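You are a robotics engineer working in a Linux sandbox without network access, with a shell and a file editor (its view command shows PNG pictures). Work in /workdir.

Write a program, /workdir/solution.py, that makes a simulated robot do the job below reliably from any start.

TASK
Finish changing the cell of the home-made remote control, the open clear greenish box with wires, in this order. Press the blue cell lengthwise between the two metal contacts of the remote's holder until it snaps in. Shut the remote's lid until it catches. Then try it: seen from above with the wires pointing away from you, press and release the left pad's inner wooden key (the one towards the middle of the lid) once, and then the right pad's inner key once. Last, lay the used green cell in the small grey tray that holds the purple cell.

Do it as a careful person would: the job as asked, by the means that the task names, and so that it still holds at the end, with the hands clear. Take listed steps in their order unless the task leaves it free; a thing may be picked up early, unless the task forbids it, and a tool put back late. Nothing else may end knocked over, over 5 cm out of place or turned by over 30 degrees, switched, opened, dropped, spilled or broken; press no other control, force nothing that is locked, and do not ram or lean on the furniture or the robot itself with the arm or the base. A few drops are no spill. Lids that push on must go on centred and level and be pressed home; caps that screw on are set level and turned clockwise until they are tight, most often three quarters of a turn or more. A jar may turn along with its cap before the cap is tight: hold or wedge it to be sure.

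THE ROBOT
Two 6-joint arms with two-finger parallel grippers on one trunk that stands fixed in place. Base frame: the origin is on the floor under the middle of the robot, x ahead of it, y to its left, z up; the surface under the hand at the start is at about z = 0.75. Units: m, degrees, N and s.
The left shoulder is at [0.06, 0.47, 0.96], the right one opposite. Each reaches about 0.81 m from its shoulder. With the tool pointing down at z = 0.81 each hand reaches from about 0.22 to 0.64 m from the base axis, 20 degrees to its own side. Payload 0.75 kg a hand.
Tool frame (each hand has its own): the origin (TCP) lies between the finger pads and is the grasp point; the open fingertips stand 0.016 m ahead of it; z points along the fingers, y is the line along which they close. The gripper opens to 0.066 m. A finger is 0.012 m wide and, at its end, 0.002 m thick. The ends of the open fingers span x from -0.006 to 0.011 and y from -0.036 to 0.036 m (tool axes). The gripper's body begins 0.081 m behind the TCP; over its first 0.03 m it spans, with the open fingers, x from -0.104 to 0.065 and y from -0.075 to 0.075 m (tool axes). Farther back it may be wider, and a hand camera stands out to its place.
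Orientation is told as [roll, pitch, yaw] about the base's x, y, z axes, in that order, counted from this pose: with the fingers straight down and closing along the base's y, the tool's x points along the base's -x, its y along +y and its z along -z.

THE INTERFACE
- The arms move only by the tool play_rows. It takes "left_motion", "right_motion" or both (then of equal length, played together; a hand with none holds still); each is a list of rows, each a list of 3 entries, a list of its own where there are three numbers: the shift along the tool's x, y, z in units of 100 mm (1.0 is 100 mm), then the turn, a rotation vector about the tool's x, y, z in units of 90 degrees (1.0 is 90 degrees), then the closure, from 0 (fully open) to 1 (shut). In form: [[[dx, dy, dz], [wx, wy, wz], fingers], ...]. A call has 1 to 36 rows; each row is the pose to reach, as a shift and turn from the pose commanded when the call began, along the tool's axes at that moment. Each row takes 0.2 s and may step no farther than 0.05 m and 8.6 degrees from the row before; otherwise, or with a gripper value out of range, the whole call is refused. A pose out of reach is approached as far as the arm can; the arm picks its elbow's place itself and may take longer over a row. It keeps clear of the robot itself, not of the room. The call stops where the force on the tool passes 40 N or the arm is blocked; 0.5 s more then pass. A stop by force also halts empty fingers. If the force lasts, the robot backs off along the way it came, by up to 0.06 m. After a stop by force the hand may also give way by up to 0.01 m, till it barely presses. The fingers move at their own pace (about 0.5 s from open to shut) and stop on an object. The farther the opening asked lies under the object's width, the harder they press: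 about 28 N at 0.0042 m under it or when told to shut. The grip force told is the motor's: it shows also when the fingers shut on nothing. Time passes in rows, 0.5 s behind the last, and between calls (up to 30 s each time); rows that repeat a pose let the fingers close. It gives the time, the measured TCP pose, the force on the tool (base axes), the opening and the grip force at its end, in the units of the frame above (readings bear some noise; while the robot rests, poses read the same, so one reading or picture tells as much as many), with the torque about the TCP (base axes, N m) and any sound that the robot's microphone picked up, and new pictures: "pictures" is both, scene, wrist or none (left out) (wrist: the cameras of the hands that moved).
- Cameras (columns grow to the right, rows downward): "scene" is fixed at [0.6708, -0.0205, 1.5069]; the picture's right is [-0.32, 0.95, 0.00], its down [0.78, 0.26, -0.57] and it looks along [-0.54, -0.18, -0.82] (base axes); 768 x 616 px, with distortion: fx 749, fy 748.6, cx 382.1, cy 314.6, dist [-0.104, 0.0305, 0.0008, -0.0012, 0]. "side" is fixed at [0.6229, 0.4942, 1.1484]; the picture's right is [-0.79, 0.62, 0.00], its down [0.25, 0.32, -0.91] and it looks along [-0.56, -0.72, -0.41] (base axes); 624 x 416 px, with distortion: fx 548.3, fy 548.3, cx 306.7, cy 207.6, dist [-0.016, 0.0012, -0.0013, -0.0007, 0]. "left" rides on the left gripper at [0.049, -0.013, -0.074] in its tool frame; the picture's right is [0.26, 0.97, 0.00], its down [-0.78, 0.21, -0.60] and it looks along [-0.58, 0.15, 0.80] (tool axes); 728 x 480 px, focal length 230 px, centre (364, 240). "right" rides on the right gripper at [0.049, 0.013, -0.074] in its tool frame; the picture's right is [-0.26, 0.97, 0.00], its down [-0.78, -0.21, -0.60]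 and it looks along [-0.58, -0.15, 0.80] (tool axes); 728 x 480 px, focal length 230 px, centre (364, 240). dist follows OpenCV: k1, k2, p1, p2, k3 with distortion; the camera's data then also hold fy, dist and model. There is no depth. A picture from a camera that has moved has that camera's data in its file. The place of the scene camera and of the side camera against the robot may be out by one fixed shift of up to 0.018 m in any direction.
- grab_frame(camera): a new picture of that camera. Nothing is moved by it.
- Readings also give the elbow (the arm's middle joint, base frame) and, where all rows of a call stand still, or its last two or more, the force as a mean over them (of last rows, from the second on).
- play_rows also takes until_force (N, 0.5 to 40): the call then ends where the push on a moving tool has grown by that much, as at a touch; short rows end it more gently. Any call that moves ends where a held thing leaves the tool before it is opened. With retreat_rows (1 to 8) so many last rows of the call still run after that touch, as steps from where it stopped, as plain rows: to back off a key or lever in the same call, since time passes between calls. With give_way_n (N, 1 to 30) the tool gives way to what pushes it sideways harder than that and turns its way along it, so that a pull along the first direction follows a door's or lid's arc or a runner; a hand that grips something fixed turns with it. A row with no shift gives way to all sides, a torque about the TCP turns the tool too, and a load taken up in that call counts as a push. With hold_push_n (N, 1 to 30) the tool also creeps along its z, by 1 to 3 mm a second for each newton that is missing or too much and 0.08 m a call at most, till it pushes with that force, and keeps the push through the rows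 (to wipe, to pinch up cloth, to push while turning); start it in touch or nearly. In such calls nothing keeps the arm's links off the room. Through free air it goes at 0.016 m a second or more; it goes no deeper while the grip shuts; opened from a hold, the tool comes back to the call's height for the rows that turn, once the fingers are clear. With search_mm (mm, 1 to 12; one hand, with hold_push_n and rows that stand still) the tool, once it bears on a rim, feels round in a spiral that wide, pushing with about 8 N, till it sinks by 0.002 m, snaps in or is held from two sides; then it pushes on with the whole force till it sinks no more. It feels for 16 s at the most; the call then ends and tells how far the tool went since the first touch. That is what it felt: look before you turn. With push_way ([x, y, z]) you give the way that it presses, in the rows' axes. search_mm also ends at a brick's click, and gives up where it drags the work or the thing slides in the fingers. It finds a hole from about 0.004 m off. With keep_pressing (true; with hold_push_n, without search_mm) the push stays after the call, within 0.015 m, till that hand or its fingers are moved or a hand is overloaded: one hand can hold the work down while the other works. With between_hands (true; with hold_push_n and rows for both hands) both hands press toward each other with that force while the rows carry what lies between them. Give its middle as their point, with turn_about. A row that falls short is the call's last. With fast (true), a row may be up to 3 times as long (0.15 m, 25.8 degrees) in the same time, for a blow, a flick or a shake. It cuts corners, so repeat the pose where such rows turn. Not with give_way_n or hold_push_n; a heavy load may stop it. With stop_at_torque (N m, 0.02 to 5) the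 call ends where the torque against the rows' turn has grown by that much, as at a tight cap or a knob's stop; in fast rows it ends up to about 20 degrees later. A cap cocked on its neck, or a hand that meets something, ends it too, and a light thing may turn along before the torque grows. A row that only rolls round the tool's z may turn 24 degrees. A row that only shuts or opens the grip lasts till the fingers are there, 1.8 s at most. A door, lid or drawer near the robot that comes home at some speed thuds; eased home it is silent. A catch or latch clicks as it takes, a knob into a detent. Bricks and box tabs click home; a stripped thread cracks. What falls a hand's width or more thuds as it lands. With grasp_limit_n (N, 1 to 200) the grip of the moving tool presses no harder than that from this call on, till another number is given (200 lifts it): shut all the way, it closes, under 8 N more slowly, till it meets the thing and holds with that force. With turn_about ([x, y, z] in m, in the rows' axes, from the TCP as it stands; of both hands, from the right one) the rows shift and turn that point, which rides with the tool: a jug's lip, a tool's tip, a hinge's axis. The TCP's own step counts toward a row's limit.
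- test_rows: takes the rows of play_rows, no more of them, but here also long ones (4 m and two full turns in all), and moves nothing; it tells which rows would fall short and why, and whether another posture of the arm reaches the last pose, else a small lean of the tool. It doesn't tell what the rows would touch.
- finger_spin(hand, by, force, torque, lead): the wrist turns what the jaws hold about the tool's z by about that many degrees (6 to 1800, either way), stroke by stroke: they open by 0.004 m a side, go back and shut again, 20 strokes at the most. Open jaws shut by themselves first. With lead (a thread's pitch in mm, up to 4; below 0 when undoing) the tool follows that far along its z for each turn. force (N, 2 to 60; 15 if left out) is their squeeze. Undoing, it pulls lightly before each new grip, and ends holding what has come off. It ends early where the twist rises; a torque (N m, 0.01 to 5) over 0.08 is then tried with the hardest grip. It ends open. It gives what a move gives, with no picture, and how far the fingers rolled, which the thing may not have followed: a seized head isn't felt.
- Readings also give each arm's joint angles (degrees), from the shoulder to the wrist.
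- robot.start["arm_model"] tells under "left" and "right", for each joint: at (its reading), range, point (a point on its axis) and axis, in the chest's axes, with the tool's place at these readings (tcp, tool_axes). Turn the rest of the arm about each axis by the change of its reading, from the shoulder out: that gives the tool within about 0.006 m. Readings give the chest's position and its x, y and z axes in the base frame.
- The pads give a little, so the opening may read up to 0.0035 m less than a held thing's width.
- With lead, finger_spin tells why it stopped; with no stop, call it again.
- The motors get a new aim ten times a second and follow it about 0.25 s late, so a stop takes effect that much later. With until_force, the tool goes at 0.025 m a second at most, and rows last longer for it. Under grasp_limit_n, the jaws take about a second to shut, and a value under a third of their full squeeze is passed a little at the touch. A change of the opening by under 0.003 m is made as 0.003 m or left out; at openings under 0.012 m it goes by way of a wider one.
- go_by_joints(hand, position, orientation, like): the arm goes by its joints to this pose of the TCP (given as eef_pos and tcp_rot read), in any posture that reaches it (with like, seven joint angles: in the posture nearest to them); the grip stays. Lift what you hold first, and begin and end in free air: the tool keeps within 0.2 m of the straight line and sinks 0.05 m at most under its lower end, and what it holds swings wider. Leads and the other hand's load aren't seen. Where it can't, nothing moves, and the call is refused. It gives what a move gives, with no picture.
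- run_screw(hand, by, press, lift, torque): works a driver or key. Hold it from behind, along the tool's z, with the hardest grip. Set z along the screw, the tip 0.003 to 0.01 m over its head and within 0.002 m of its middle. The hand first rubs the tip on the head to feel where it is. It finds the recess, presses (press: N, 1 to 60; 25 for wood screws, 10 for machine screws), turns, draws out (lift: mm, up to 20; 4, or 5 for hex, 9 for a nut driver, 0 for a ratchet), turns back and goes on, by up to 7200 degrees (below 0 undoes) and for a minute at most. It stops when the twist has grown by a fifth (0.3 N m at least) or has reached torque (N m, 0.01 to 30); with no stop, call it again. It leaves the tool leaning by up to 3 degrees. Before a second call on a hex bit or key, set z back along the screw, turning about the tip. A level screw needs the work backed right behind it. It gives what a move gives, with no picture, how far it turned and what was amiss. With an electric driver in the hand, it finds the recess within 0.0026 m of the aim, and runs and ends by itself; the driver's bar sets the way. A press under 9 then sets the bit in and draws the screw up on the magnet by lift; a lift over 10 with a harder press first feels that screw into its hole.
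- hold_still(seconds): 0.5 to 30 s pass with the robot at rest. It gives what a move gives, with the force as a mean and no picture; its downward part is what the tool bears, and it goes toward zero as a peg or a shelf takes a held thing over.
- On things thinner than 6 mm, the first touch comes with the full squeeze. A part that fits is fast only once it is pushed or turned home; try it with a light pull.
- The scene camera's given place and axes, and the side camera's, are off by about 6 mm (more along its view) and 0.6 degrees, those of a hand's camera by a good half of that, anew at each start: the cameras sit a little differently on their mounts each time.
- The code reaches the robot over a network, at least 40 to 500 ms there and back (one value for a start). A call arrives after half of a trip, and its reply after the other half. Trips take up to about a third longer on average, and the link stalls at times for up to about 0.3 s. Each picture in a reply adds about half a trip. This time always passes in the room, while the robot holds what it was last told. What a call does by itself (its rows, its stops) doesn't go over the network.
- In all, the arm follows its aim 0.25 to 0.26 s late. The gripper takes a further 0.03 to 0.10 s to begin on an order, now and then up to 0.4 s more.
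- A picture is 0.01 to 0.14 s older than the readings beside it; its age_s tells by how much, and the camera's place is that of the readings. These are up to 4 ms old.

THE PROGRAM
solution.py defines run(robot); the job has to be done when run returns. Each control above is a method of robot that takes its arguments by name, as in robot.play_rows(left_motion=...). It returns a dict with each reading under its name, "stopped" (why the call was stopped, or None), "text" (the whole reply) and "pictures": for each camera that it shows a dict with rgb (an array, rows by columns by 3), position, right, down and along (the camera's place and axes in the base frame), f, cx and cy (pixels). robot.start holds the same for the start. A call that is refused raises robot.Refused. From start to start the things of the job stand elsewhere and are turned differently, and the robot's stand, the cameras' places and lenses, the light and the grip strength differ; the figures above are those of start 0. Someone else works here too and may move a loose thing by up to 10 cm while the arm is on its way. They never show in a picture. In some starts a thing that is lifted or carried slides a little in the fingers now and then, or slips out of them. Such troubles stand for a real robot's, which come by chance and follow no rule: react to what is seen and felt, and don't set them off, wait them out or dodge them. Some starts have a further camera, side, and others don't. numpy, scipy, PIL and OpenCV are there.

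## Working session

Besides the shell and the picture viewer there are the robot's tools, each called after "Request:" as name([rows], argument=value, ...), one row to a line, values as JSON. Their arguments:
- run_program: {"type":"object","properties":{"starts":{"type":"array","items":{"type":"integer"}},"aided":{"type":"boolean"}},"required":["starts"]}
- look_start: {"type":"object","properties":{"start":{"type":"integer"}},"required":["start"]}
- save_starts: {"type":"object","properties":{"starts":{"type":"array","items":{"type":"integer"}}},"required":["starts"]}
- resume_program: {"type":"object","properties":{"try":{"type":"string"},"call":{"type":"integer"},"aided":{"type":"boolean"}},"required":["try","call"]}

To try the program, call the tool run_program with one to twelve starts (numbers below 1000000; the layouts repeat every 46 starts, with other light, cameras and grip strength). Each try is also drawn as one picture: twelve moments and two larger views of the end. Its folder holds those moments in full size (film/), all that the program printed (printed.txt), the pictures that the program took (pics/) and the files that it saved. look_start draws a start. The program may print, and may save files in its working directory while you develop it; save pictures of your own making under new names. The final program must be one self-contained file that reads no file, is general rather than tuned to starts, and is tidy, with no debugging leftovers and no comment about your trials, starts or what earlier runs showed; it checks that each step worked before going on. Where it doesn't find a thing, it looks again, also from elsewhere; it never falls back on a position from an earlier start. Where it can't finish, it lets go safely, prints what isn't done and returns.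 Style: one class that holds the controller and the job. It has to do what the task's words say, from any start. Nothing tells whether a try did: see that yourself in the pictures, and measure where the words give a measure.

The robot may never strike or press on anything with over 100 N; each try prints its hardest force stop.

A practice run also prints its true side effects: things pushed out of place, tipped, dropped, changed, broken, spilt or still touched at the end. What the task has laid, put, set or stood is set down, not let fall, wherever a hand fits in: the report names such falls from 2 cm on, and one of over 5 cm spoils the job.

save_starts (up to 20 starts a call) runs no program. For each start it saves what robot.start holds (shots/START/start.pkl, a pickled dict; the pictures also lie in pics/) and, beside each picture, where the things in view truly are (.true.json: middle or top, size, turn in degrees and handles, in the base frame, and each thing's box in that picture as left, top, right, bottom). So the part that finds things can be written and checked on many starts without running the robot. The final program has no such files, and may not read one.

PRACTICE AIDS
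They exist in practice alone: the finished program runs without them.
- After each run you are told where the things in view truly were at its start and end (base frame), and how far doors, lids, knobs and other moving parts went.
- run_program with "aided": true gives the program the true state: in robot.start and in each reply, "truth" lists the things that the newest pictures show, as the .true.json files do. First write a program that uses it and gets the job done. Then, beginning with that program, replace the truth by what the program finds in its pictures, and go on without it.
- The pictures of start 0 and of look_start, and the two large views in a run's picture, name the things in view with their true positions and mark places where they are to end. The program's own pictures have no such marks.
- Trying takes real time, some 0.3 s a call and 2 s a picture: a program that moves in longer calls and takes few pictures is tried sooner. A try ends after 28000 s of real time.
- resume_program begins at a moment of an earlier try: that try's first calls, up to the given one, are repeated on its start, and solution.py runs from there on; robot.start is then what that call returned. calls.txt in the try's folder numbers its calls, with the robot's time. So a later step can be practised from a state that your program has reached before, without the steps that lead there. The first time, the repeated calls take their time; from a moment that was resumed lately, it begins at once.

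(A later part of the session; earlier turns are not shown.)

View /workdir/runs/090_start680/film.png

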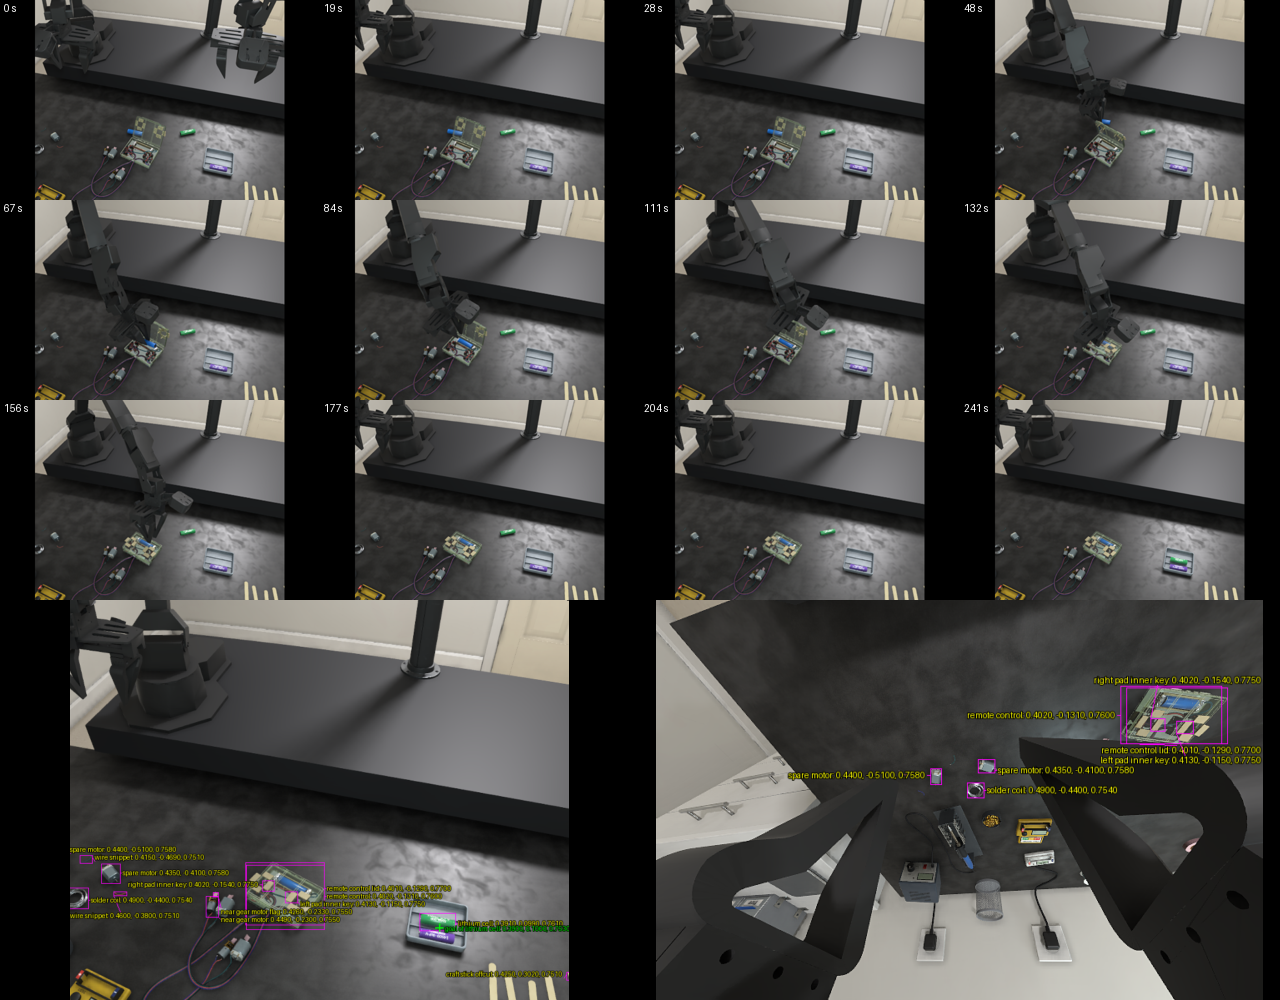

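```bash
cd /workdir; sed -n 1,420p src/60_job.py
```

```text
# ---------------------------------------------------------------- the controller and the job

NAMES = {'remote': 'the remote', 'tray': 'the tray', 'blue': 'the blue cell', 'green': 'the green cell'}
OUTLOOKS = ((0.36, 0.13, 0), (0.5, 0.14, 0), (0.42, 0.2, 150), (0.34, 0.03, -80))
TRIES = 12


class CellChange:
    """Changes the remote's cell. A step that meets a setback raises RuntimeError and is begun anew."""

    def __init__(self, robot):
        self.robot = robot
        self.arms = []
        start = robot.start
        for name in HANDS:
            model = start['arm_model'][name]
            shoulder, elbow, wrist, tcp = (np.array(model['point'] + [model['tcp']]) + start['chest position'])[[1, 3, 5, 7]]
            mount = inv(view_of(start['pictures'][name]).pose) @ tool_pose(start[name + '_eef_pos'], start[name + '_tcp_rot'])
            self.arms.append(SimpleNamespace(
                name=name, side=np.sign(shoulder[1]), shoulder=shoulder, upper=norm(elbow - shoulder), fore=norm(wrist - elbow),
                hand=norm(tcp - wrist), told_mount=mount, mount=mount, lag=LAG.copy(), caution=0.0, closure=0.0, parked=False,
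                held=None))
        self.outlooks = [(camera, None) for camera in ('scene', 'side') if camera in start['pictures']]
        self.outlooks += [(arm, tool_pose((x, y * arm.side, 0.97), (0, 0, yaw * arm.side)))
                          for x, y, yaw in OUTLOOKS for arm in self.arms]
        self.next_outlook = {name: cycle(self.outlooks) for name in NAMES}
        self.places, self.rests, self.missing = {}, {}, set(NAMES)
        self.lid, self.loaded, self.highest_release = LID_OPEN, False, 0.0202
        self.heard, self.heard_before = '', {}
        self.read(start)

    # ------------------------------------------------------------ moving

    def read(self, reply):
        for arm in self.arms:
            arm.at = tool_pose(reply[arm.name + '_eef_pos'], reply[arm.name + '_tcp_rot'])
            arm.opening, arm.joints = reply[arm.name + '_opening'], list(reply[arm.name + '_joint angles'])
        self.heard += reply.get('heard') or ''
        return reply

    def take_over(self, arm):
        """Makes the commanded pose, from which rows are counted, a known one."""
        for _ in range(4):
            arm.aim = arm.at
            angles = Rotation.from_matrix(arm.at[:3, :3] @ DOWN).as_euler('xyz', degrees=True)
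            reply = self.robot.go_by_joints(hand=arm.name, position=arm.at[:3, 3].tolist(), orientation=angles.tolist(),
                                            like=arm.joints)
            if not self.read(reply)['stopped']:
                return

    def play(self, arm, aims, gap=None, fast=False):
        """Commands these poses one after the other, with the fingers gap apart; gives why that was stopped, if it was.

        Near full stretch the joints' friction alone can read as the limit force; an arm stopped there is stretched less later.
        """
        if gap is not None:
            arm.closure = float(np.clip(1 - gap / OPEN_GAP, 0, 1))
        aims, arm.parked = list(aims), False
        while aims:
            rows, last, back = [], arm.aim, inv(arm.aim)
            while aims and len(rows) < 36 and norm(rotvec(back @ last)) < 2.8:
                step = inv(last) @ aims[0]
                parts = np.ceil(max(norm(step[:3, 3]) / 0.045, norm(rotvec(step)) / 0.14) / (3 if fast else 1))
                last = aims.pop(0) if parts <= 1 else last @ rigid(step[:3, 3] / parts, rotvec(step) / parts)
                row = back @ last
                rows.append([(row[:3, 3] * 10).tolist(), (rotvec(row) * 2 / np.pi).tolist(), arm.closure])
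            arm.aim = last
            reply = self.read(self.robot.play_rows(**{arm.name + '_motion': rows}, pictures='none', fast=fast))
            if reply['stopped'] or any('out of reach' in key for key in reply):
                self.take_over(arm)
            if 'force' in (reply['stopped'] or '') and stretch(arm, arm.at) > PRESS_STRETCH:
                arm.caution = min(arm.caution + 0.005, 0.015)
            if reply['stopped'] and (arm.held or 'left the tool' not in reply['stopped']):
                return reply['stopped']
        return None

    def move(self, arm, *goals, pace=0.03, gap=None):
        self.follow(arm, way_through(arm, arm.at, goals, pace), gap)

    def follow(self, arm, poses, gap=None, second_try=False):
        """Takes the tool through the poses and learns from where it lands how far its joints lag.

        A move that is stopped by force near full stretch is taken up once more.
        """
        aims, travel = aims_for(arm, poses)
        stopped = self.play(arm, [pose_of(arm, q) for q in aims + aims[-1:]], gap)
        if stopped and 'force' in stopped and stretch(arm, arm.at) > 0.9 and not second_try:
            reached = np.argmin([norm(joints_of(arm, pose) - joints_of(arm, arm.at)) for pose in poses])
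            return self.follow(arm, way_between(arm, arm.at, poses[reached], 0.005) + poses[reached + 1:], gap, True)
        if stopped:
            raise RuntimeError(f'the {arm.name} arm was stopped ({stopped})')
        ways = (travel < 0).astype(int), np.arange(6)
        miss = joints_of(arm, arm.at) - joints_of(arm, arm.aim) - arm.lag[ways]
        arm.lag[ways] += 0.5 * np.clip(miss - miss[2] * INWARD, -0.01, 0.01) * (np.abs(travel) > 0.01)
        arm.lag = np.clip(arm.lag, LAG - 0.01, LAG + 0.01 + 0.025 * SHOULDER)

    def set_gap(self, arm, gap):
        self.play(arm, [arm.aim] * 3, gap)

    def rise(self, arm, height):
        """Draws the hand back along its fingers till their tips are this high over the table."""
        missing = TABLE + height - carry(arm.at, TIP)[2]
        if missing > 0.006:
            goal = arm.at @ rigid((0, 0, missing / arm.at[2, 2]))
            self.move(arm, leaned(arm, goal, max(EASY_STRETCH, stretch(arm, arm.at) - 0.4 * missing)), pace=0.012)

    def park(self, arm):
        if not arm.parked:
            self.rise(arm, HOVER)
            self.move(arm, tool_pose((0.3, 0.42 * arm.side, 1.0), (0, 0, 0)), pace=0.04, gap=OPEN_GAP)
            arm.parked = True

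    def travel(self, arm, goal, gap=None):
        """Goes to a pose clear of the remote's lid, with the other arm out of the way; a held cell is watched on the way."""
        for other in self.arms:
            if other is not arm:
                self.park(other)
        self.rise(arm, CARRY_HEIGHT if arm.held else min(HOVER, carry(goal, TIP)[2] - TABLE))
        goals = route(arm, goal, max(gap or 0, arm.opening), self.obstacles(), self.lid_middle())
        if not arm.held:
            return self.move(arm, *goals, gap=gap)
        poses = way_through(arm, arm.at, goals, 0.018)
        for first in range(0, len(poses), 6):
            if first:
                self.look(arm)
            self.move(arm, *poses[first:first + 6], pace=0.02)

    def lid_middle(self):
        return carry(self.places.get('remote', np.eye(4)), lid_point(self.lid, 0.04, 0))

    def obstacles(self):
        if 'remote' not in self.places:
            return PLATFORM
        return np.vstack([PLATFORM, carry(self.places['remote'], np.vstack([BOX_POINTS, carry(lid_pose(self.lid), LID_POINTS)]))])

    def approach(self, arm, name, goal, lifts, tolerance, gap=None):
        """Closes in on a thing by stages and looks again at each; goal(lift) is the tool's pose by its latest place.

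        The tolerance is along the tool's axes.
        """
        stage = 0
        for _ in range(len(lifts) + 7):
            span = stretch(arm, goal(0))
            if abs(joints_of(arm, goal(0))[5]) > MOST_ROLL:
                raise RuntimeError(f'the wrist cannot turn far enough for {NAMES[name]}')
            if stage == 0:
                span -= len(lifts) * STRETCH_STEP
                self.travel(arm, leaned(arm, goal(lifts[0]), span, span), gap)
            else:
                self.follow(arm, fine_way(arm, arm.at, goal(lifts[stage]), span, 0.008))
            self.track(arm, name)
            miss = carry(inv(arm.at) @ goal(lifts[stage]), TIP) - TIP
            if norm(miss) > 0.01 + lifts[stage] / 4:
                stage = 0
            elif stage + 1 < len(lifts):
                stage += 1
            elif all(np.abs(miss) < tolerance):
                return
            else:
                tolerance = 1.4 * tolerance
        raise RuntimeError(f'the hand did not settle at {NAMES[name]}')

    def push(self, arm, contact, force, shove=0):
        """Goes on to the pose contact, presses the remote with a force and comes back in one call; gives what was heard.

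        A shove along the holder is added once the force bears.
        """
        down = fine_way(arm, arm.at, contact, stretch(arm, arm.at), 0.004)
        bottom = joints_of(arm, down[-1])
        back = joint_way(arm, bottom, joints_of(arm, arm.at) - 0.02 * SHOULDER, 0.008)
        aims, turn = aims_for(arm, down + back)[0], len(aims_for(arm, down)[0])
        shares = ((0, 0.25), (0, 0.5), (0, 0.75), (0.3, 1), (0.6, 1), (1, 1), (1, 1), (1, 1), (0.3, 0.5))
        loads = [self.places['remote'][:3, :3] @ (along * shove, 0, -onto * force) for along, onto in shares]
        aims[turn:turn] = [aims[turn - 1] + give_of(arm, bottom, load) for load in loads]
        earlier = len(self.heard)
        if self.play(arm, [pose_of(arm, q) for q in aims + aims[-1:]]):
            self.move(arm, back[-1], pace=0.008)
        return self.heard[earlier:]

    def rock(self, arm, poses, force):
        """Braces a finger in the first pose, goes through the others under a force and lifts the hand off at once."""
        down = joint_way(arm, joints_of(arm, arm.at), joints_of(arm, poses[0]), 0.004)
        aims, landed = aims_for(arm, down + poses[1:])[0], len(aims_for(arm, down)[0])
        give = give_of(arm, joints_of(arm, poses[-1]), -force * self.places['remote'][:3, 2])
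        aims[landed:] = [aims[landed - 1] + share * give for share in (0.5, 1, 1, 1)] + [q + give for q in aims[landed:]]
        self.play(arm, [pose_of(arm, q) for q in aims + aims[-1:]])
        slack = np.where(SHOULDER, joints_of(arm, arm.at) - arm.lag[1], joints_of(arm, arm.aim))
        self.play(arm, [pose_of(arm, slack - lift * SHOULDER) for lift in (0.045, 0.075, 0.1, 0.1)], fast=True)

    # ------------------------------------------------------------ looking

    def grab(self, camera):
        return view_of(self.robot.grab_frame(camera=camera)['pictures'][camera])

    def look(self, arm):
        """A picture of the hand's camera; it also tells how a held cell lies in the fingers now."""
        view = arm.view = self.grab(arm.name)
        arm.at = view.tool = view.pose @ arm.told_mount
        view.pose = view.tool @ inv(arm.mount)
        mask_fingers(view, arm.mount, arm.opening)
        if arm.held:
            self.check_grip(arm, view)
            mask_out(view, cell_outline(view, arm.mount @ arm.held.cell)[0])
        return view

    def calibrate(self, arm):
        """Finds how the camera sits on the hand by looking at the fingers against a wall."""
        gaps = (OPEN_GAP, 0.03)
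        for pitch, yaw in ((-55, 0), (-65, 35), (-45, -25)):
            self.move(arm, tool_pose((0.45, 0.3 * arm.side, 1.05), (0, pitch, yaw * arm.side)), pace=0.04)
            views = []
            for gap in gaps:
                self.set_gap(arm, gap)
                views.append(self.grab(arm.name))
            mount, share = fit_mount(views, gaps, arm.told_mount)
            if share > 0.75:
                arm.mount = mount
                return

    def find(self, view, name):
        """Seeks a thing in a picture, first where it was; notes its place and tells whether it was found."""
        known = None if name in self.missing else self.places[name]
        place = self.find_cell(view, name, known) if name in HUES else self.find_model(view, name, known, self.lid)[0]
        if place is not None:
            self.places[name] = place
            self.missing.discard(name)
        return place is not None

    def find_cell(self, view, colour, known):
        if known is None:
            return next(iter(cells_in(view, colour)), None)
        level = level_cell(known[:3, 3], known[:3, 0] * (1, 1, 0))
        place, share, visible = fit_cell([view], colour, level, (0.004, 0.004, 0.007, 0.06, 0.1))
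        if share < 0.75 or visible < 0.3:
            others = [other for other in cells_in(view, colour) if norm(other[:3, 3] - known[:3, 3]) < 0.15]
            if others:
                place = others[0]
            elif share < 0.3 or visible < 0.3 or not has_colour(view, place, colour):
                return None
        return level_cell(place[:3, 3], place[:3, 0] * np.sign(place[:3, 0] @ known[:3, 0]))

    def find_model(self, view, name, known, lid):
        """The pose of the tray, or of the remote with its lid open so far, and how well that suits the picture."""
        def unmoved(place):
            return known is not None and norm(place[:3, 3] - known[:3, 3]) < 0.006

        def rated(place, score):
            if name == 'tray':
                score += 0.17 if has_colour(view, place @ rigid(PURPLE_AT), 'purple') else 0.08 if unmoved(place) else -0.17
                score -= max(0, norm(place[:2, 2]) - 0.1)
            return place, score * (abs(place[2, 3] - TABLE) < 0.06 and place[2, 2] > 0.7)

        models = TRAYS if name == 'tray' else [remote_model(lid)]
        if name == 'remote' and lid > LID_AJAR:
            view = without_cell(view, 'blue')
        slides = () if known is None else TRAY_SLIDES if name == 'tray' else (0,)
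        near = [rated(place, score - 0.04 * bool(slide)) for model in models for slide in slides for place, score in [
            align(view, model, known @ rigid((slide, 0, 0)), [0.006] * 3 + [0.03] * 3, (0.003, 0.0015, 0.0007))]]
        found = [(place, score + 0.1) for place, score in near]
        if not any(score > 0.55 for _, score in near):
            if near and name == 'tray':
                known = frame(known[:3, 3], (0, 0, 1), known[:3, 0])
            guesses = [rigid(shift) @ known for shift in lattice([-16, 0, 16], [-16, 0, 16], [0]) if near]
            found += [search(view, model, guesses, rated) for model in models]
        place, score = max(found, key=lambda one: one[1] * (not near or norm(one[0][:3, 3] - known[:3, 3]) < 0.14))
        return (place if score > 0.48 or (score > 0.42 and unmoved(place)) else None), score

    def track(self, arm, name):
        if not self.find(self.look(arm), name):
            self.missing.add(name)
            raise RuntimeError(f'{NAMES[name]} is not where it was')
        return self.places[name]

    def survey(self, name):
        """Seeks a thing from one outlook after another, going on where the last search for it left off."""
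        for camera, pose in islice(self.next_outlook[name], len(self.outlooks)):
            if pose is None:
                for arm in self.arms:
                    self.park(arm)
            else:
                self.travel(camera, reachable(camera, pose), OPEN_GAP)
            if self.find(self.grab(camera) if pose is None else self.look(camera), name):
                return
        raise RuntimeError(f'{NAMES[name]} was not found')

    def handiest(self, name, points, across=(1, 0, 0)):
        """The arm that works most easily at these points of a thing, and the side for its camera: across or opposite."""
        def poses(side):
            return [self.places[name] @ tip_at(point, side) for point in points]

        def twist(side):
            rolls = [abs(joints_of(arm, leaned(arm, pose))[5]) for pose in poses(side)]
            return max(rolls) + 0.15 * norm(rotvec(inv(arm.at) @ poses(side)[0]))

        arm = min(self.arms, key=lambda arm: 0.1 * arm.parked + max(
            stretch(arm, pose) + overreach(arm, pose) for pose in poses(across)))
        return arm, min(np.outer((1, -1), across), key=twist)

    def hover(self, arm, name, across):
        """Looks at a thing from above, with the camera on the side across."""
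        point = (*(self.places[name][:2, 3] + 0.015 * across[:2]), TABLE + HOVER)
        self.travel(arm, reachable(arm, tip_at(point, across)), OPEN_GAP)
        return self.track(arm, name)

    def inspect(self, name):
        """Finds a thing if its place is not known, and takes a close look at it, past the lid; gives the arm that looked."""
        if name in self.missing:
            self.survey(name)
        for _ in range(3):
            arm, side = self.handiest(name, [(0, 0, 0)])
            before = self.places[name]
            across = before[:3, :3] @ side
            if name == 'blue':
                away = (before[:3, 3] - self.lid_middle()) * (1, 1, 0)
                across = unit(away) if norm(away) < 0.11 else across
            if norm(self.hover(arm, name, across)[:2, 3] - before[:2, 3]) < 0.022:
                break
        self.next_outlook[name] = cycle(self.outlooks)
        return arm

    def find_plus_end(self, arm):
        """Lets the blue cell's x axis point to its plus end; looks from more sides while that is in doubt."""
        across, lead = arm.at[:3, 0], groove_lead(arm.view, self.places['blue'])
        for turn in (0.9, -0.9, 2.0, -2.0):
            if abs(lead) < 0.1:
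                place = self.hover(arm, 'blue', carry(rigid(turn=(0, 0, turn)), across))
                lead += groove_lead(arm.view, place)
        self.places['blue'] = self.places['blue'] @ rigid(turn=(0, 0, np.pi * (lead < 0)))

    # ------------------------------------------------------------ handling a cell

    def check_grip(self, arm, view):
        """Makes sure that the cell is still held well, and measures how it lies between the fingers."""
        held = arm.held
        if not 0.009 < arm.opening < 0.0145:
            self.give_up_cell(arm)
            raise RuntimeError(f'{NAMES[held.colour]} has left the fingers')
        cell, share, _ = fit_cell([view], held.colour, view.tool @ held.taken, (0.003, 0.0007, 0.0015, 0.06, 0.01))
        if share < 0.7:
            cell, share, _ = fit_cell([view], held.colour, view.tool @ held.cell, (0.008, 0.0007, 0.004, 0.2, 0.01),
                                      (16, 12, 8, 5, 3, 2))
            held.taken = inv(view.tool) @ cell if share > 0.7 else held.taken
        if share > 0.5:
            held.cell = inv(view.tool) @ cell
        slide = inv(held.first) @ held.cell
        if held.firm and (share < 0.35 or abs(slide[2, 0]) > 0.2 or slide[2, 3] < -0.004):
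            held.firm = False
            raise RuntimeError(f'{NAMES[held.colour]} has slid in the fingers')

    def give_up_cell(self, arm):
        place = arm.at @ arm.held.cell
        self.places[arm.held.colour], arm.held = level_cell(place[:3, 3], place[:3, 0]), None

    def awkwardness(self, places, gap, grips=GRIPS):
        """For each arm and each grip, how awkward it is on a cell at the best of these places."""
        obstacles = self.obstacles()
        return np.array([[min(easiest_roll(arm, place, grip, gap, obstacles)[0] for place in places) for grip in grips]
                         for arm in self.arms])

    def pick_gap(self, colour):
        """How far the fingers open for a cell: less where it lies in the remote."""
        inside = colour == 'blue' and all(np.abs((inv(self.places['remote']) @ self.places[colour])[:2, 3]) < mm(50, 38))
        return BERTHS['remote'].gap if inside else PICK_GAP

    def pick(self, colour, costs):
        """Takes a cell with the arm and the grip that cost least; gives the arm.

        For a cell that lies in the remote the hand steers by the remote, which shows better.
        """
        index, choice = np.unravel_index(costs.argmin(), costs.shape)
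        arm, grip, planned, gap = self.arms[index], GRIPS[choice], self.places[colour], self.pick_gap(colour)
        roll = easiest_roll(arm, planned, grip, gap, self.obstacles())[1]
        guide, within = colour, np.eye(4)
        if gap < PICK_GAP:
            guide, within, grip = 'remote', self.measure_cell(self.inspect('remote')), rigid(mm(0, 0, 0.9)) @ grip

        def goal(lift):
            place = self.places[guide] @ within
            if norm(place[:3, 3] - planned[:3, 3]) > 0.045 or place[:3, 0] @ planned[:3, 0] < 0.9:
                raise RuntimeError(f'{NAMES[colour]} has moved')
            return leaned(arm, holding(place, rigid((0, 0, lift)) @ grip, roll))

        self.approach(arm, guide, goal, (0.1, 0.05, 0.02, 0), mm(6, 3, 1.8) if guide == colour else mm(4, 1.5, 1.5), gap)
        cell = inv(arm.view.tool) @ self.places[guide] @ within
        cell = level_cell(cell[:3, 3] * (1, 0, 1), cell[:3, 0] * (1, 0, 1), (0, 0, -1))
        self.set_gap(arm, 0)
        arm.held = SimpleNamespace(colour=colour, cell=cell, taken=cell, first=cell, firm=True)
        if guide == colour:
            self.rests[colour] = self.draw_from_under_lid(arm) @ self.places[colour]
        elif not self.comes_free(arm):
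            self.leave_in_remote(arm)
            raise RuntimeError('the cell sticks in the holder')
        self.rise(arm, CARRY_HEIGHT)
        self.look(arm)
        return arm

    def draw_from_under_lid(self, arm):
        """Carries the held cell low over the table till the open lid no longer hangs over it; gives that shift."""
        remote = self.places['remote']
        x, y, _ = carry(inv(remote) @ arm.at @ arm.held.cell, lattice(range(-24, 25, 8), [0], [0])).T
        depths = y[(abs(x) < 0.062) & (y < HINGE[1]) & (self.lid == LID_OPEN)] + LID_SHADOW
        shift = rigid(-depths.max(initial=0) * remote[:3, 1])
        if depths.max(initial=0) > 0.003:
            self.move(arm, rigid((0, 0, 0.006)) @ shift @ arm.at, pace=0.008)
        return shift

    def comes_free(self, arm):
        """Lifts the hand a little out of the remote; if that comes along, it is set down again. Tells whether it stayed."""
        start, place = arm.at, self.places['remote']
        self.move(arm, leaned(arm, start @ rigid((0, 0, -0.013)), stretch(arm, start)), pace=0.004)
        self.places['remote'] = rigid((0, 0, 0.005)) @ place
        if self.find(self.look(arm), 'remote') and carry(inv(place) @ self.places['remote'], SEAT)[2] < SEAT[2] + 0.005:
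            return True
        self.places['remote'] = place
        self.move(arm, start, pace=0.004)
        return False

    def leave_in_remote(self, arm):
        """Lets go of the cell. Fingers that clasp the holder open wider; those that jam in it shut and try a little higher."""
        self.give_up_cell(arm)
```

```bash
cd /workdir; sed -n 420,835p src/60_job.py
```

```text
        self.give_up_cell(arm)
        self.loaded = True
        for left in range(5, -1, -1):
            gap = max(LOOSE_GAP, arm.opening + LEAST_CHANGE)
            self.set_gap(arm, gap)
            if arm.opening > gap + 0.001:
                self.set_gap(arm, arm.opening + LEAST_CHANGE)
            if self.comes_free(arm) or not left:
                break
            self.set_gap(arm, 0)
            self.move(arm, leaned(arm, arm.at @ rigid((0, 0, -0.003)), stretch(arm, arm.at)), pace=0.004)
        self.rise(arm, 0.05)

    def let_go(self, arm, gap):
        self.give_up_cell(arm)
        self.set_gap(arm, gap)
        self.move(arm, leaned(arm, arm.at @ rigid((0, 0, -0.008)), stretch(arm, arm.at)), pace=0.004)
        self.rise(arm, 0.05)

    def lower(self, arm, name, shift=np.eye(4)):
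        """Brings the held cell to its berth in the remote or the tray, shifted so in its own frame."""
        berth, obstacles, grip = BERTHS[name], self.obstacles(), inv(arm.held.cell)
        (cost, roll), target = min(((easiest_roll(arm, self.places[name] @ place, grip, berth.gap, obstacles), place @ shift)
                                    for place in berth.places), key=lambda one: one[0])
        spare = max(0, berth.floor - fingertips(holding(target, grip, roll), arm.opening)[:, 2].min())

        def goal(lift):
            aside = rigid(np.multiply(berth.lead, lift > 0.02) + np.array([0, 0, spare]))
            pose = self.places[name] @ aside @ holding(target, rigid((0, 0, lift)) @ inv(arm.held.cell), roll)
            if lift < 0.02 and strain(arm, pose) > cost + 25:
                raise RuntimeError(f'{NAMES[name]} has moved out of reach for this grip')
            return leaned(arm, pose, about=arm.held.cell[:3, 3])

        self.approach(arm, name, goal, berth.lifts, berth.tolerance)

    def insert(self, arm):
        """Feels for a contact with the dipped end of the held cell, then levels the cell and leaves it between the contacts.

        The end nearer to the shoulder is dipped, so that levelling takes the arm outward.
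        """
        higher = 0.0005
        for leeway in mm(1.9, 2.3, 2.7, 3.1, 3.6, 4.5):
            way = np.sign(carry(inv(self.places['remote']), arm.shoulder)[0])
            self.lower(arm, 'remote', rigid((-way * 0.005, 0, higher), (0, way * DIP, 0)))
            grip = arm.held.cell
            cell = met = self.feel_for_contact(arm, grip, way)
            past = way * (met[0, 3] - SEAT[0]) - 0.0012
            if abs(past) > leeway:
                higher -= 0.0013 * np.sign(past)
                continue
            for again in range(3):
                guided = cell[2, 3] - over_rails(inv(self.places['remote']) @ arm.at, arm.opening) < GUIDED_HEIGHT
                slide = way * 0.0025 if guided else met[0, 3] - way * 0.0005 - cell[0, 3]
                cell = self.shift_cell(arm, grip, slide, LAID_HEIGHT, cell[2, 0] + way * 0.015)
                room = over_rails(inv(self.places['remote']) @ arm.at, arm.opening)
                spare, beyond = min(cell[2, 3] - LAID_HEIGHT, room), way * (cell[0, 3] - met[0, 3])
                laid = spare < 0.0018 or (again and cell[2, 3] < met[2, 3] - 0.0015)
                aside = abs(cell[1, 3] - SEAT[1])
                if abs(cell[2, 0]) < 0.06 and room > -0.001 and laid and aside < 0.003 and -0.0025 < beyond < 0.0008:
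                    break
            if spare < 0.0045 and aside < 0.0035 and -0.0027 < beyond < leeway / 2:
                if cell[2, 3] < self.highest_release:
                    return self.leave_in_remote(arm)
                self.highest_release += 0.0008
                raise RuntimeError('the blue cell sits too high in the fingers to be let go')
        raise RuntimeError('the blue cell did not go between the contacts')

    def feel_for_contact(self, arm, grip, way):
        """Swings the held cell along the holder by steps till the remote stops it or goes along; gives its pose there."""
        cell = first = inv(self.places['remote']) @ arm.at @ grip
        step = gained = 0.0035
        while gained > 0.4 * step and way * (cell[0, 3] - SEAT[0]) < 0.006:
            before, cell = cell, self.shift_cell(arm, grip, way * step, first[2, 3], -way * step / arm.hand)
            gained = way * (cell[0, 3] - before[0, 3])
        return cell

    def shift_cell(self, arm, grip, slide, height, turn):
        """Slides the held cell along the holder, lowers it to a height and turns it; gives its new pose in the remote."""
        hand = inv(self.places['remote']) @ arm.at
        middle = carry(hand, grip[:3, 3])
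        goal = rigid((slide, 0.6 * (SEAT[1] - middle[1]), 0)) @ turned(hand, (0, turn, 0), middle)
        drop = min(middle[2] - height, over_rails(goal, arm.opening))
        goal = self.places['remote'] @ rigid((0, 0, -drop)) @ goal
        span = np.clip(stretch(arm, goal), stretch(arm, arm.at), FULL_STRETCH)
        self.follow(arm, fine_way(arm, arm.at, goal, span, 0.0015, np.inf))
        return inv(self.track(arm, 'remote')) @ arm.at @ grip

    def free_spot(self, first, second):
        """A bare place on the table that both arms reach well; the first one looks for it."""
        outlook = tool_pose((0.31, 0.07 * first.side + 0.05 * second.side, 1.0), (0, 0, 0))
        self.travel(first, reachable(first, outlook), OPEN_GAP)
        points, seen, taken = bare_table(self.look(first))
        room = cKDTree(np.vstack([points[taken | ~seen], self.obstacles()])[:, :2]).query(points[:, :2])[0]
        far = np.max([norm(points[:, :2] - arm.shoulder[:2], axis=1) for arm in (first, second)], axis=0)
        cost = (np.maximum(0, 0.055 - room) / 0.01) ** 2 + (np.maximum(0, far - 0.54) / 0.03) ** 2
        cost += (np.maximum(0, 0.3 - points[:, 0]) / 0.02) ** 2 + norm(points - outlook[:3, 3], axis=1)
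        return points[cost.argmin()]

    def set_down(self, arm, place):
        """Lays the held cell on the table."""
        grip = inv(arm.held.cell if arm.held.firm else arm.held.first)
        roll = easiest_roll(arm, place, grip, PICK_GAP, self.obstacles())[1]
        above, near, down = (reachable(arm, rigid((0, 0, lift)) @ holding(place, grip, roll), MOST_STRETCH)
                             for lift in (CARRY_HEIGHT, 0.012, -0.003))
        self.travel(arm, above)
        self.look(arm)
        self.move(arm, near, pace=0.008)
        self.play(arm, [pose_of(arm, q) for q in aims_for(arm, way_between(arm, arm.at, down, 0.003) + [down])[0]])
        self.let_go(arm, PICK_GAP)

    def fetch(self, colour, name):
        """Takes up a cell with a grip that suits its berth too; where none does, it is laid down in between. Gives the arm."""
        berths = [self.places[name] @ place for place in BERTHS[name].places]
        here = self.awkwardness([self.places[colour]], self.pick_gap(colour))
        there = self.awkwardness(berths, BERTHS[name].gap)
        if (here + there).min() > here.min() + there.min() + 2.5:
            first, second = self.arms[here.min(1).argmin()], self.arms[there.min(1).argmin()]
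            spot = self.free_spot(first, second)
            swing = np.subtract(*(np.arctan2(*(point - second.shoulder)[1::-1]) for point in (spot, berths[0][:3, 3])))
            axis = carry(rigid(turn=(0, 0, swing)), berths[0][:3, 0] * (1, 1, 0))
            spot = level_cell((*spot[:2], self.places[colour][2, 3]), axis)
            self.set_down(self.pick(colour, here + self.awkwardness([spot], PICK_GAP)), spot)
            here = self.awkwardness([self.places[colour]], PICK_GAP)
        return self.pick(colour, here + there)

    def cell_in(self, arm, colour, name):
        """The cell's pose in the frame of the remote or the tray, both taken from the hand's last picture."""
        if not self.find(arm.view, colour):
            self.missing.add(colour)
            self.loaded &= colour != 'blue'
            raise RuntimeError(f'{NAMES[colour]} is not in {NAMES[name]}')
        return inv(self.places[name]) @ self.places[colour]

    # ------------------------------------------------------------ making room

    def clear_leads(self, name):
        """Looks at the remote or the tray and takes off the leads that lie in the way; gives the arm that looked."""
        for aside in (*CLEARINGS[name].asides, None):
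            arm = self.inspect(name)
            crossings = leads_over(arm.view, self.places[name], CLEARINGS[name].ridges)
            if len(crossings) < 2 or aside is None:
                return arm
            self.pull_lead(name, crossings, aside)

    def pull_lead(self, name, crossings, aside):
        """Pinches a lead between its crossings and leaves it at a place beside the thing, on the side where it lay."""
        clearing = CLEARINGS[name]
        middle = (crossings.min(0) + crossings.max(0)) / 2
        way = unit(middle - clearing.source)
        across = np.cross((0, 0, 1), way)
        spread = max(np.ptp(crossings @ across), clearing.least_spread)
        widest = min(spread + 0.022, clearing.gap)
        grip = (middle - clearing.inward * spread * way) * (1, 1, 0) + (0, 0, clearing.height)
        aside = aside * (np.sign(middle[0]), 1, 1)
        arm, side = self.handiest(name, [grip, aside], across)

        def goal(lift, gap=widest):
            pose = leaned(arm, self.places[name] @ tip_at(grip + (0, 0, lift), side))
            low = fingertips(inv(self.places[name]) @ pose, gap)[:, 2].min()
            return rigid((clearing.height + lift - low) * self.places[name][:3, 2]) @ pose

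        for higher in mm(0, 1.5):
            self.approach(arm, name, goal, mm(60, 30, 12, 0) + higher, mm(4, 4, 1), widest)
            for gap in np.linspace(widest, 0.008, 4)[1:]:
                self.follow(arm, fine_way(arm, arm.at, goal(higher, gap), stretch(arm, arm.at), 0.004), gap)
            self.set_gap(arm, 0)
            shift, pinch = (self.places[name][:3, :3] @ (aside - grip)) * (1, 1, 0), arm.at
            free = name == 'tray' or self.comes_free(arm)
            if free:
                self.move(arm, *(leaned(arm, rigid(share * shift + (0, 0, lift)) @ pinch)
                                 for share, lift in ((0, 0.02), (0.3, 0.035), (0.8, 0.035), (1, 0.008))), pace=0.006)
            self.set_gap(arm, 0.02)
            self.rise(arm, HOVER)
            if free:
                return

    def place_remote(self):
        """Looks at the blue cell; gives the arm that looked.

        The remote is drawn forward while its lid hangs over the cell, and nearer while its holder needs a steep lean.
        """
        for left in range(3, -1, -1):
            arm, cell, remote = self.inspect('blue'), self.places['blue'], self.places['remote']
            if not left or self.pick_gap('blue') < PICK_GAP:
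                return arm
            worker, berth = self.handiest('remote', [SEAT])[0], BERTHS['remote']
            far = stretch(worker, remote @ tip_at(SEAT, (1, 0, 0))) > 1
            if norm((cell[:3, 3] - self.lid_middle())[:2]) < 0.07 and self.awkwardness([cell], PICK_GAP).min() > 3:
                self.drag_remote(mm(0, 30, 0))
            elif far and self.awkwardness([remote @ berth.places[0]], berth.gap).min() > 1.7:
                self.drag_remote(0.04 * unit((carry(inv(remote), worker.shoulder) - SEAT) * (1, 1, 0)))
            else:
                return arm

    def drag_remote(self, shift):
        """Draws the remote over the table by a shift of its own frame, with the shut fingers in its empty holder."""
        (arm, side), way = self.handiest('remote', [SEAT]), unit(shift)

        def goal(lift, ahead=0):
            return leaned(arm, self.places['remote'] @ tip_at(SEAT + ahead + (0.008 * way[0], 0, lift - 0.003), side))

        self.approach(arm, 'remote', goal, (0.06, 0.03, 0.012, 0), mm(5, 3, 2), 0)
        self.move(arm, goal(0, shift + 0.005 * way), goal(0, shift), pace=0.004)
        self.places['remote'] = self.places['remote'] @ rigid(shift)
        self.rise(arm, HOVER)
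        self.inspect('remote')

    # ------------------------------------------------------------ the steps of the job

    def load_cell(self):
        arm = self.clear_leads('remote')
        if not self.loaded and 'snap' not in self.heard:
            self.find_plus_end(self.place_remote())
            arm = self.fetch('blue', 'remote')
            self.insert(arm)
        for force in (12, 17, 22, 22, 25, None):
            if 'snap' in self.heard:
                return
            cell = self.measure_cell(arm)
            if not on_holder(cell) or not force or (force > 22 and is_seated(cell)):
                break
            arm = self.press_cell(cell, force)
        if not is_seated(cell):
            self.loaded = False
            raise RuntimeError('the blue cell did not snap in' if on_holder(cell) else 'the blue cell lies askew on the holder')

    def measure_cell(self, arm):
        """The blue cell's pose in the remote, from two pictures taken side by side."""
        views, side = [], (np.sign(self.places['remote'][:3, 0] @ arm.at[:3, 0]), 0, 0)
        for aside in mm(4, 54):
            pose = self.places['remote'] @ frame(SEAT + (0, aside, 0), (0, 0, -1), side) @ rigid(-IN_SIGHT)
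            self.travel(arm, reachable(arm, pose, about=IN_SIGHT), 0 if views else 0.025)
            place = self.track(arm, 'remote')
            views.append(SimpleNamespace(**{**vars(arm.view), 'pose': inv(place) @ arm.view.pose}))
            if len(views) == 1:
                cell = self.cell_in(arm, 'blue', 'remote')
        sight = cell[:3, 3] - views[0].pose[:3, 3]
        cell[:3, 3] += sight * (SEAT[2] + 0.004 - cell[2, 3]) / sight[2]
        fits = [fit_cell(views, 'blue', cell @ rigid((slide, 0, 0)), (0.003, 0.003, 0.006, 0.2, 0.05)) for slide in mm(0, -7, 7)]
        return max(fits, key=lambda fit: round(fit[1], 1))[0]

    def press_cell(self, cell, force):
        """Presses the cell down with the fingers a little apart, towards its raised end; gives the arm.

        An end that lies on top of a contact is shoved off it.
        """
        slope = cell[2, 0] * np.sign(cell[0, 0])
        seat = rigid(SEAT + (np.clip(0.2 * slope, -0.014, 0.014), 0, 0))
        grips = [rigid((0, 0, GRIP_DEPTH + 0.006)) @ grip for grip in GRIPS if abs(carry(grip, TIP)[0]) < 0.005]
        costs = self.awkwardness([self.places['remote'] @ seat], PRESS_GAP, grips)
        costs += [[0.5 * arm.parked + 0.1 * norm(rotvec(inv(arm.at) @ self.places['remote'] @ grip)) for grip in grips]
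                  for arm in self.arms]
        index, choice = np.unravel_index(costs.argmin(), costs.shape)
        arm, grip = self.arms[index], grips[choice]
        roll = easiest_roll(arm, self.places['remote'] @ seat, grip, PRESS_GAP, self.obstacles())[1]

        def goal(lift):
            return leaned(arm, self.places['remote'] @ rigid((0, 0, lift)) @ holding(seat, grip, roll), PRESS_STRETCH)

        self.approach(arm, 'remote', goal, (0.035, 0.022, 0.013), mm(4, 1.5, 4), PRESS_GAP)
        self.push(arm, goal(0), force, -np.sign(slope) * (force + 6) * (abs(slope) > 0.13))
        return arm

    def shut_lid(self):
        if self.lid == LID_OPEN:
            self.clear_leads('remote')
        else:
            self.gauge_lid()
        arm, side = self.handiest('remote', [lid_point(LID_OPEN, 0.06, 0.01), CATCH])
        if self.lid == LID_OPEN:
            self.raise_lid(arm, side)
        if self.lid > 0.1:
            self.swing_lid(arm, side)
        for force in (10, 16, 22):
            heard = self.press_lid(arm, side, force)
            self.lid = 0.0
            if 'click' in heard:
                self.rise(arm, 0.06)
                self.track(arm, 'remote')
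                return
        raise RuntimeError('the lid did not catch')

    def gauge_lid(self):
        """Looks from above how far a lid that was moved stands open."""
        place, (arm, side) = self.places['remote'], self.handiest('remote', [(0, 0, 0)])
        self.travel(arm, reachable(arm, tip_at((*place[:2, 3], TABLE + HOVER), place[:3, :3] @ side)), OPEN_GAP)
        view = self.look(arm)
        self.lid = max(LID_STAGES, key=lambda lid: self.find_model(view, 'remote', place, lid)[1])
        self.inspect('remote')

    def raise_lid(self, arm, side):
        """Stands the lid up between both fingers, since a push from behind would only slide the light remote along."""
        end = self.places['remote'] @ lid_pose(np.radians(80)) @ tip_at(HINGE + mm(2, 36, 3), side, (0, -1, 0))
        hand = inv(self.places['remote']) @ leaned(arm, end, PRESS_STRETCH)
        forward = hand[:3, 1] * np.sign(hand[1, 1])

        def straddle(angle, lift=0.0):
            inner, outer = lid_point(angle, 0.036, 0.002), lid_point(angle, LID_DEPTH, LID_THICKNESS)
            gap = (inner - outer) @ forward
            point = inner - gap / 2 * forward - lift * hand[:3, 2] + 0.008 * hand[0, 2] * np.array([1, 0, 0])
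            return leaned(arm, self.places['remote'] @ tip_at(point, hand[:3, 0], hand[:3, 2])), max(gap, LID_THICKNESS) + 0.004

        self.approach(arm, 'remote', lambda lift: straddle(LID_OPEN, lift)[0], (0.065, 0.035, 0), mm(4, 5, 5), 0.052)
        for angle in np.linspace(LID_OPEN, np.arctan2(-hand[2, 2], -hand[1, 2]), 6):
            pose, gap = straddle(angle)
            self.move(arm, pose, pace=0.004, gap=gap)
        self.lid = LID_STAGES[-1]
        self.set_gap(arm, 0.035)
        self.rise(arm, HOVER)

    def swing_lid(self, arm, side):
        """Pushes the lid along its arc with the shut fingers."""
        def behind(angle, lift=0.0):
            point = lid_point(np.radians(angle), 0.06, 0.01) + (0, 0, lift)
            return leaned(arm, self.places['remote'] @ tip_at(point, side), PRESS_STRETCH)

        start = self.track(arm, 'remote')
        self.move(arm, behind(135, 0.055), gap=0)
        self.move(arm, behind(135), pace=0.012)
        for first, last in ((125, 75), (68, 45), (38, 14)):
            self.move(arm, *(behind(angle) for angle in np.linspace(first, last, 5)), pace=0.006)
            self.lid = np.radians(last)
            if norm(self.track(arm, 'remote')[:3, 3] - start[:3, 3]) > 0.02:
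                self.lid = LID_OPEN
                raise RuntimeError('the remote slid along instead of shutting')
        self.lid = np.radians(5)

    def press_lid(self, arm, side, force):
        """Presses the lid over its catch with the shut fingers; gives what was heard."""
        def goal(lift):
            pose = leaned(arm, self.places['remote'] @ tip_at(CATCH + (0, 0, lift), side), PRESS_STRETCH)
            return rigid(carry(pose, TIP) - lowest_tip(pose, 0)) @ pose

        self.approach(arm, 'remote', goal, (0.04, 0.022, 0.011), mm(2.5, 2.5, 5), 0)
        return self.push(arm, goal(0), force)

    def try_key(self, pad):
        """Presses a pad's inner key, never again once it has clicked.

        The arm's tremor would switch the key twice, so one finger is braced on the lid and the other rocked onto the key.
        """
        earlier = self.heard_before.setdefault(pad, len(self.heard))
        if 'click' in self.heard[earlier:]:
            return
        if 'remote' in self.missing:
            self.inspect('remote')
        arm, planned = self.handiest('remote', list(INNER_KEYS.values()))[0], self.places['remote']
        gap, poses = easiest_rocking(arm, planned, INNER_KEYS[pad])

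        def goal(lift):
            if norm(self.places['remote'][:3, 3] - planned[:3, 3]) > 0.02:
                raise RuntimeError('the remote has moved')
            return self.places['remote'] @ rigid((0, 0, lift)) @ poses[0]

        self.approach(arm, 'remote', goal, (0.03, 0.009), mm(2.5, 2.5, 3), gap)
        if 'click' not in self.heard[earlier:]:
            self.rock(arm, [self.places['remote'] @ pose for pose in poses], 10)
        if 'click' not in self.heard[earlier:]:
            raise RuntimeError('the key did not click')
        if self.heard[earlier:].count('click') > 2:
            print(f"The {pad} pad's key has switched more than once.")

    def store_cell(self):
        self.clear_leads('tray')
        self.inspect('green')
        arm = self.fetch('green', 'tray')
        self.lower(arm, 'tray')
        self.let_go(arm, LOOSE_GAP)
        self.set_gap(arm, OPEN_GAP)
        self.track(arm, 'tray')
        if any(np.abs(self.cell_in(arm, 'green', 'tray')[:3, 3]) > mm(18, 30, 19)):
            raise RuntimeError('the green cell does not lie in the tray')

    def prepare(self):
        for arm in self.arms:
            self.take_over(arm)
            self.calibrate(arm)
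            self.park(arm)

    def recover(self):
        """Lays down what is still held and lifts the hands."""
        for arm in self.arms:
            if arm.held and arm.opening > 0.009:
                self.set_down(arm, self.rests[arm.held.colour])
            arm.held = None
            self.rise(arm, HOVER)

    def attempt(self, step):
        """Tries a step several times; gives the last setback if it never worked."""
        for again in range(TRIES):
            try:
                if again:
                    self.recover()
                return step()
            except (RuntimeError, ValueError, LookupError, cv2.error, self.robot.Refused) as error:
                setback = str(error)
                print(f'Setback: {setback}.')
        return setback

    def run(self):
        steps = [('get the arms ready', self.prepare),
                 ('press the blue cell into the holder', self.load_cell),
                 ('shut the lid', self.shut_lid),
                 ("press the left pad's inner key", lambda: self.try_key('left')),
                 ("press the right pad's inner key", lambda: self.try_key('right')),
                 ('lay the green cell in the tray', self.store_cell)]
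        while steps and self.attempt(steps[0][1]) is None:
            steps.pop(0)
        self.attempt(self.recover)
        for arm in self.arms:
            self.attempt(lambda: self.park(arm))
        print('Not done: ' + '; '.join(name for name, _ in steps) + '.' if steps else 'The job is done.')


def run(robot):
    CellChange(robot).run()
```

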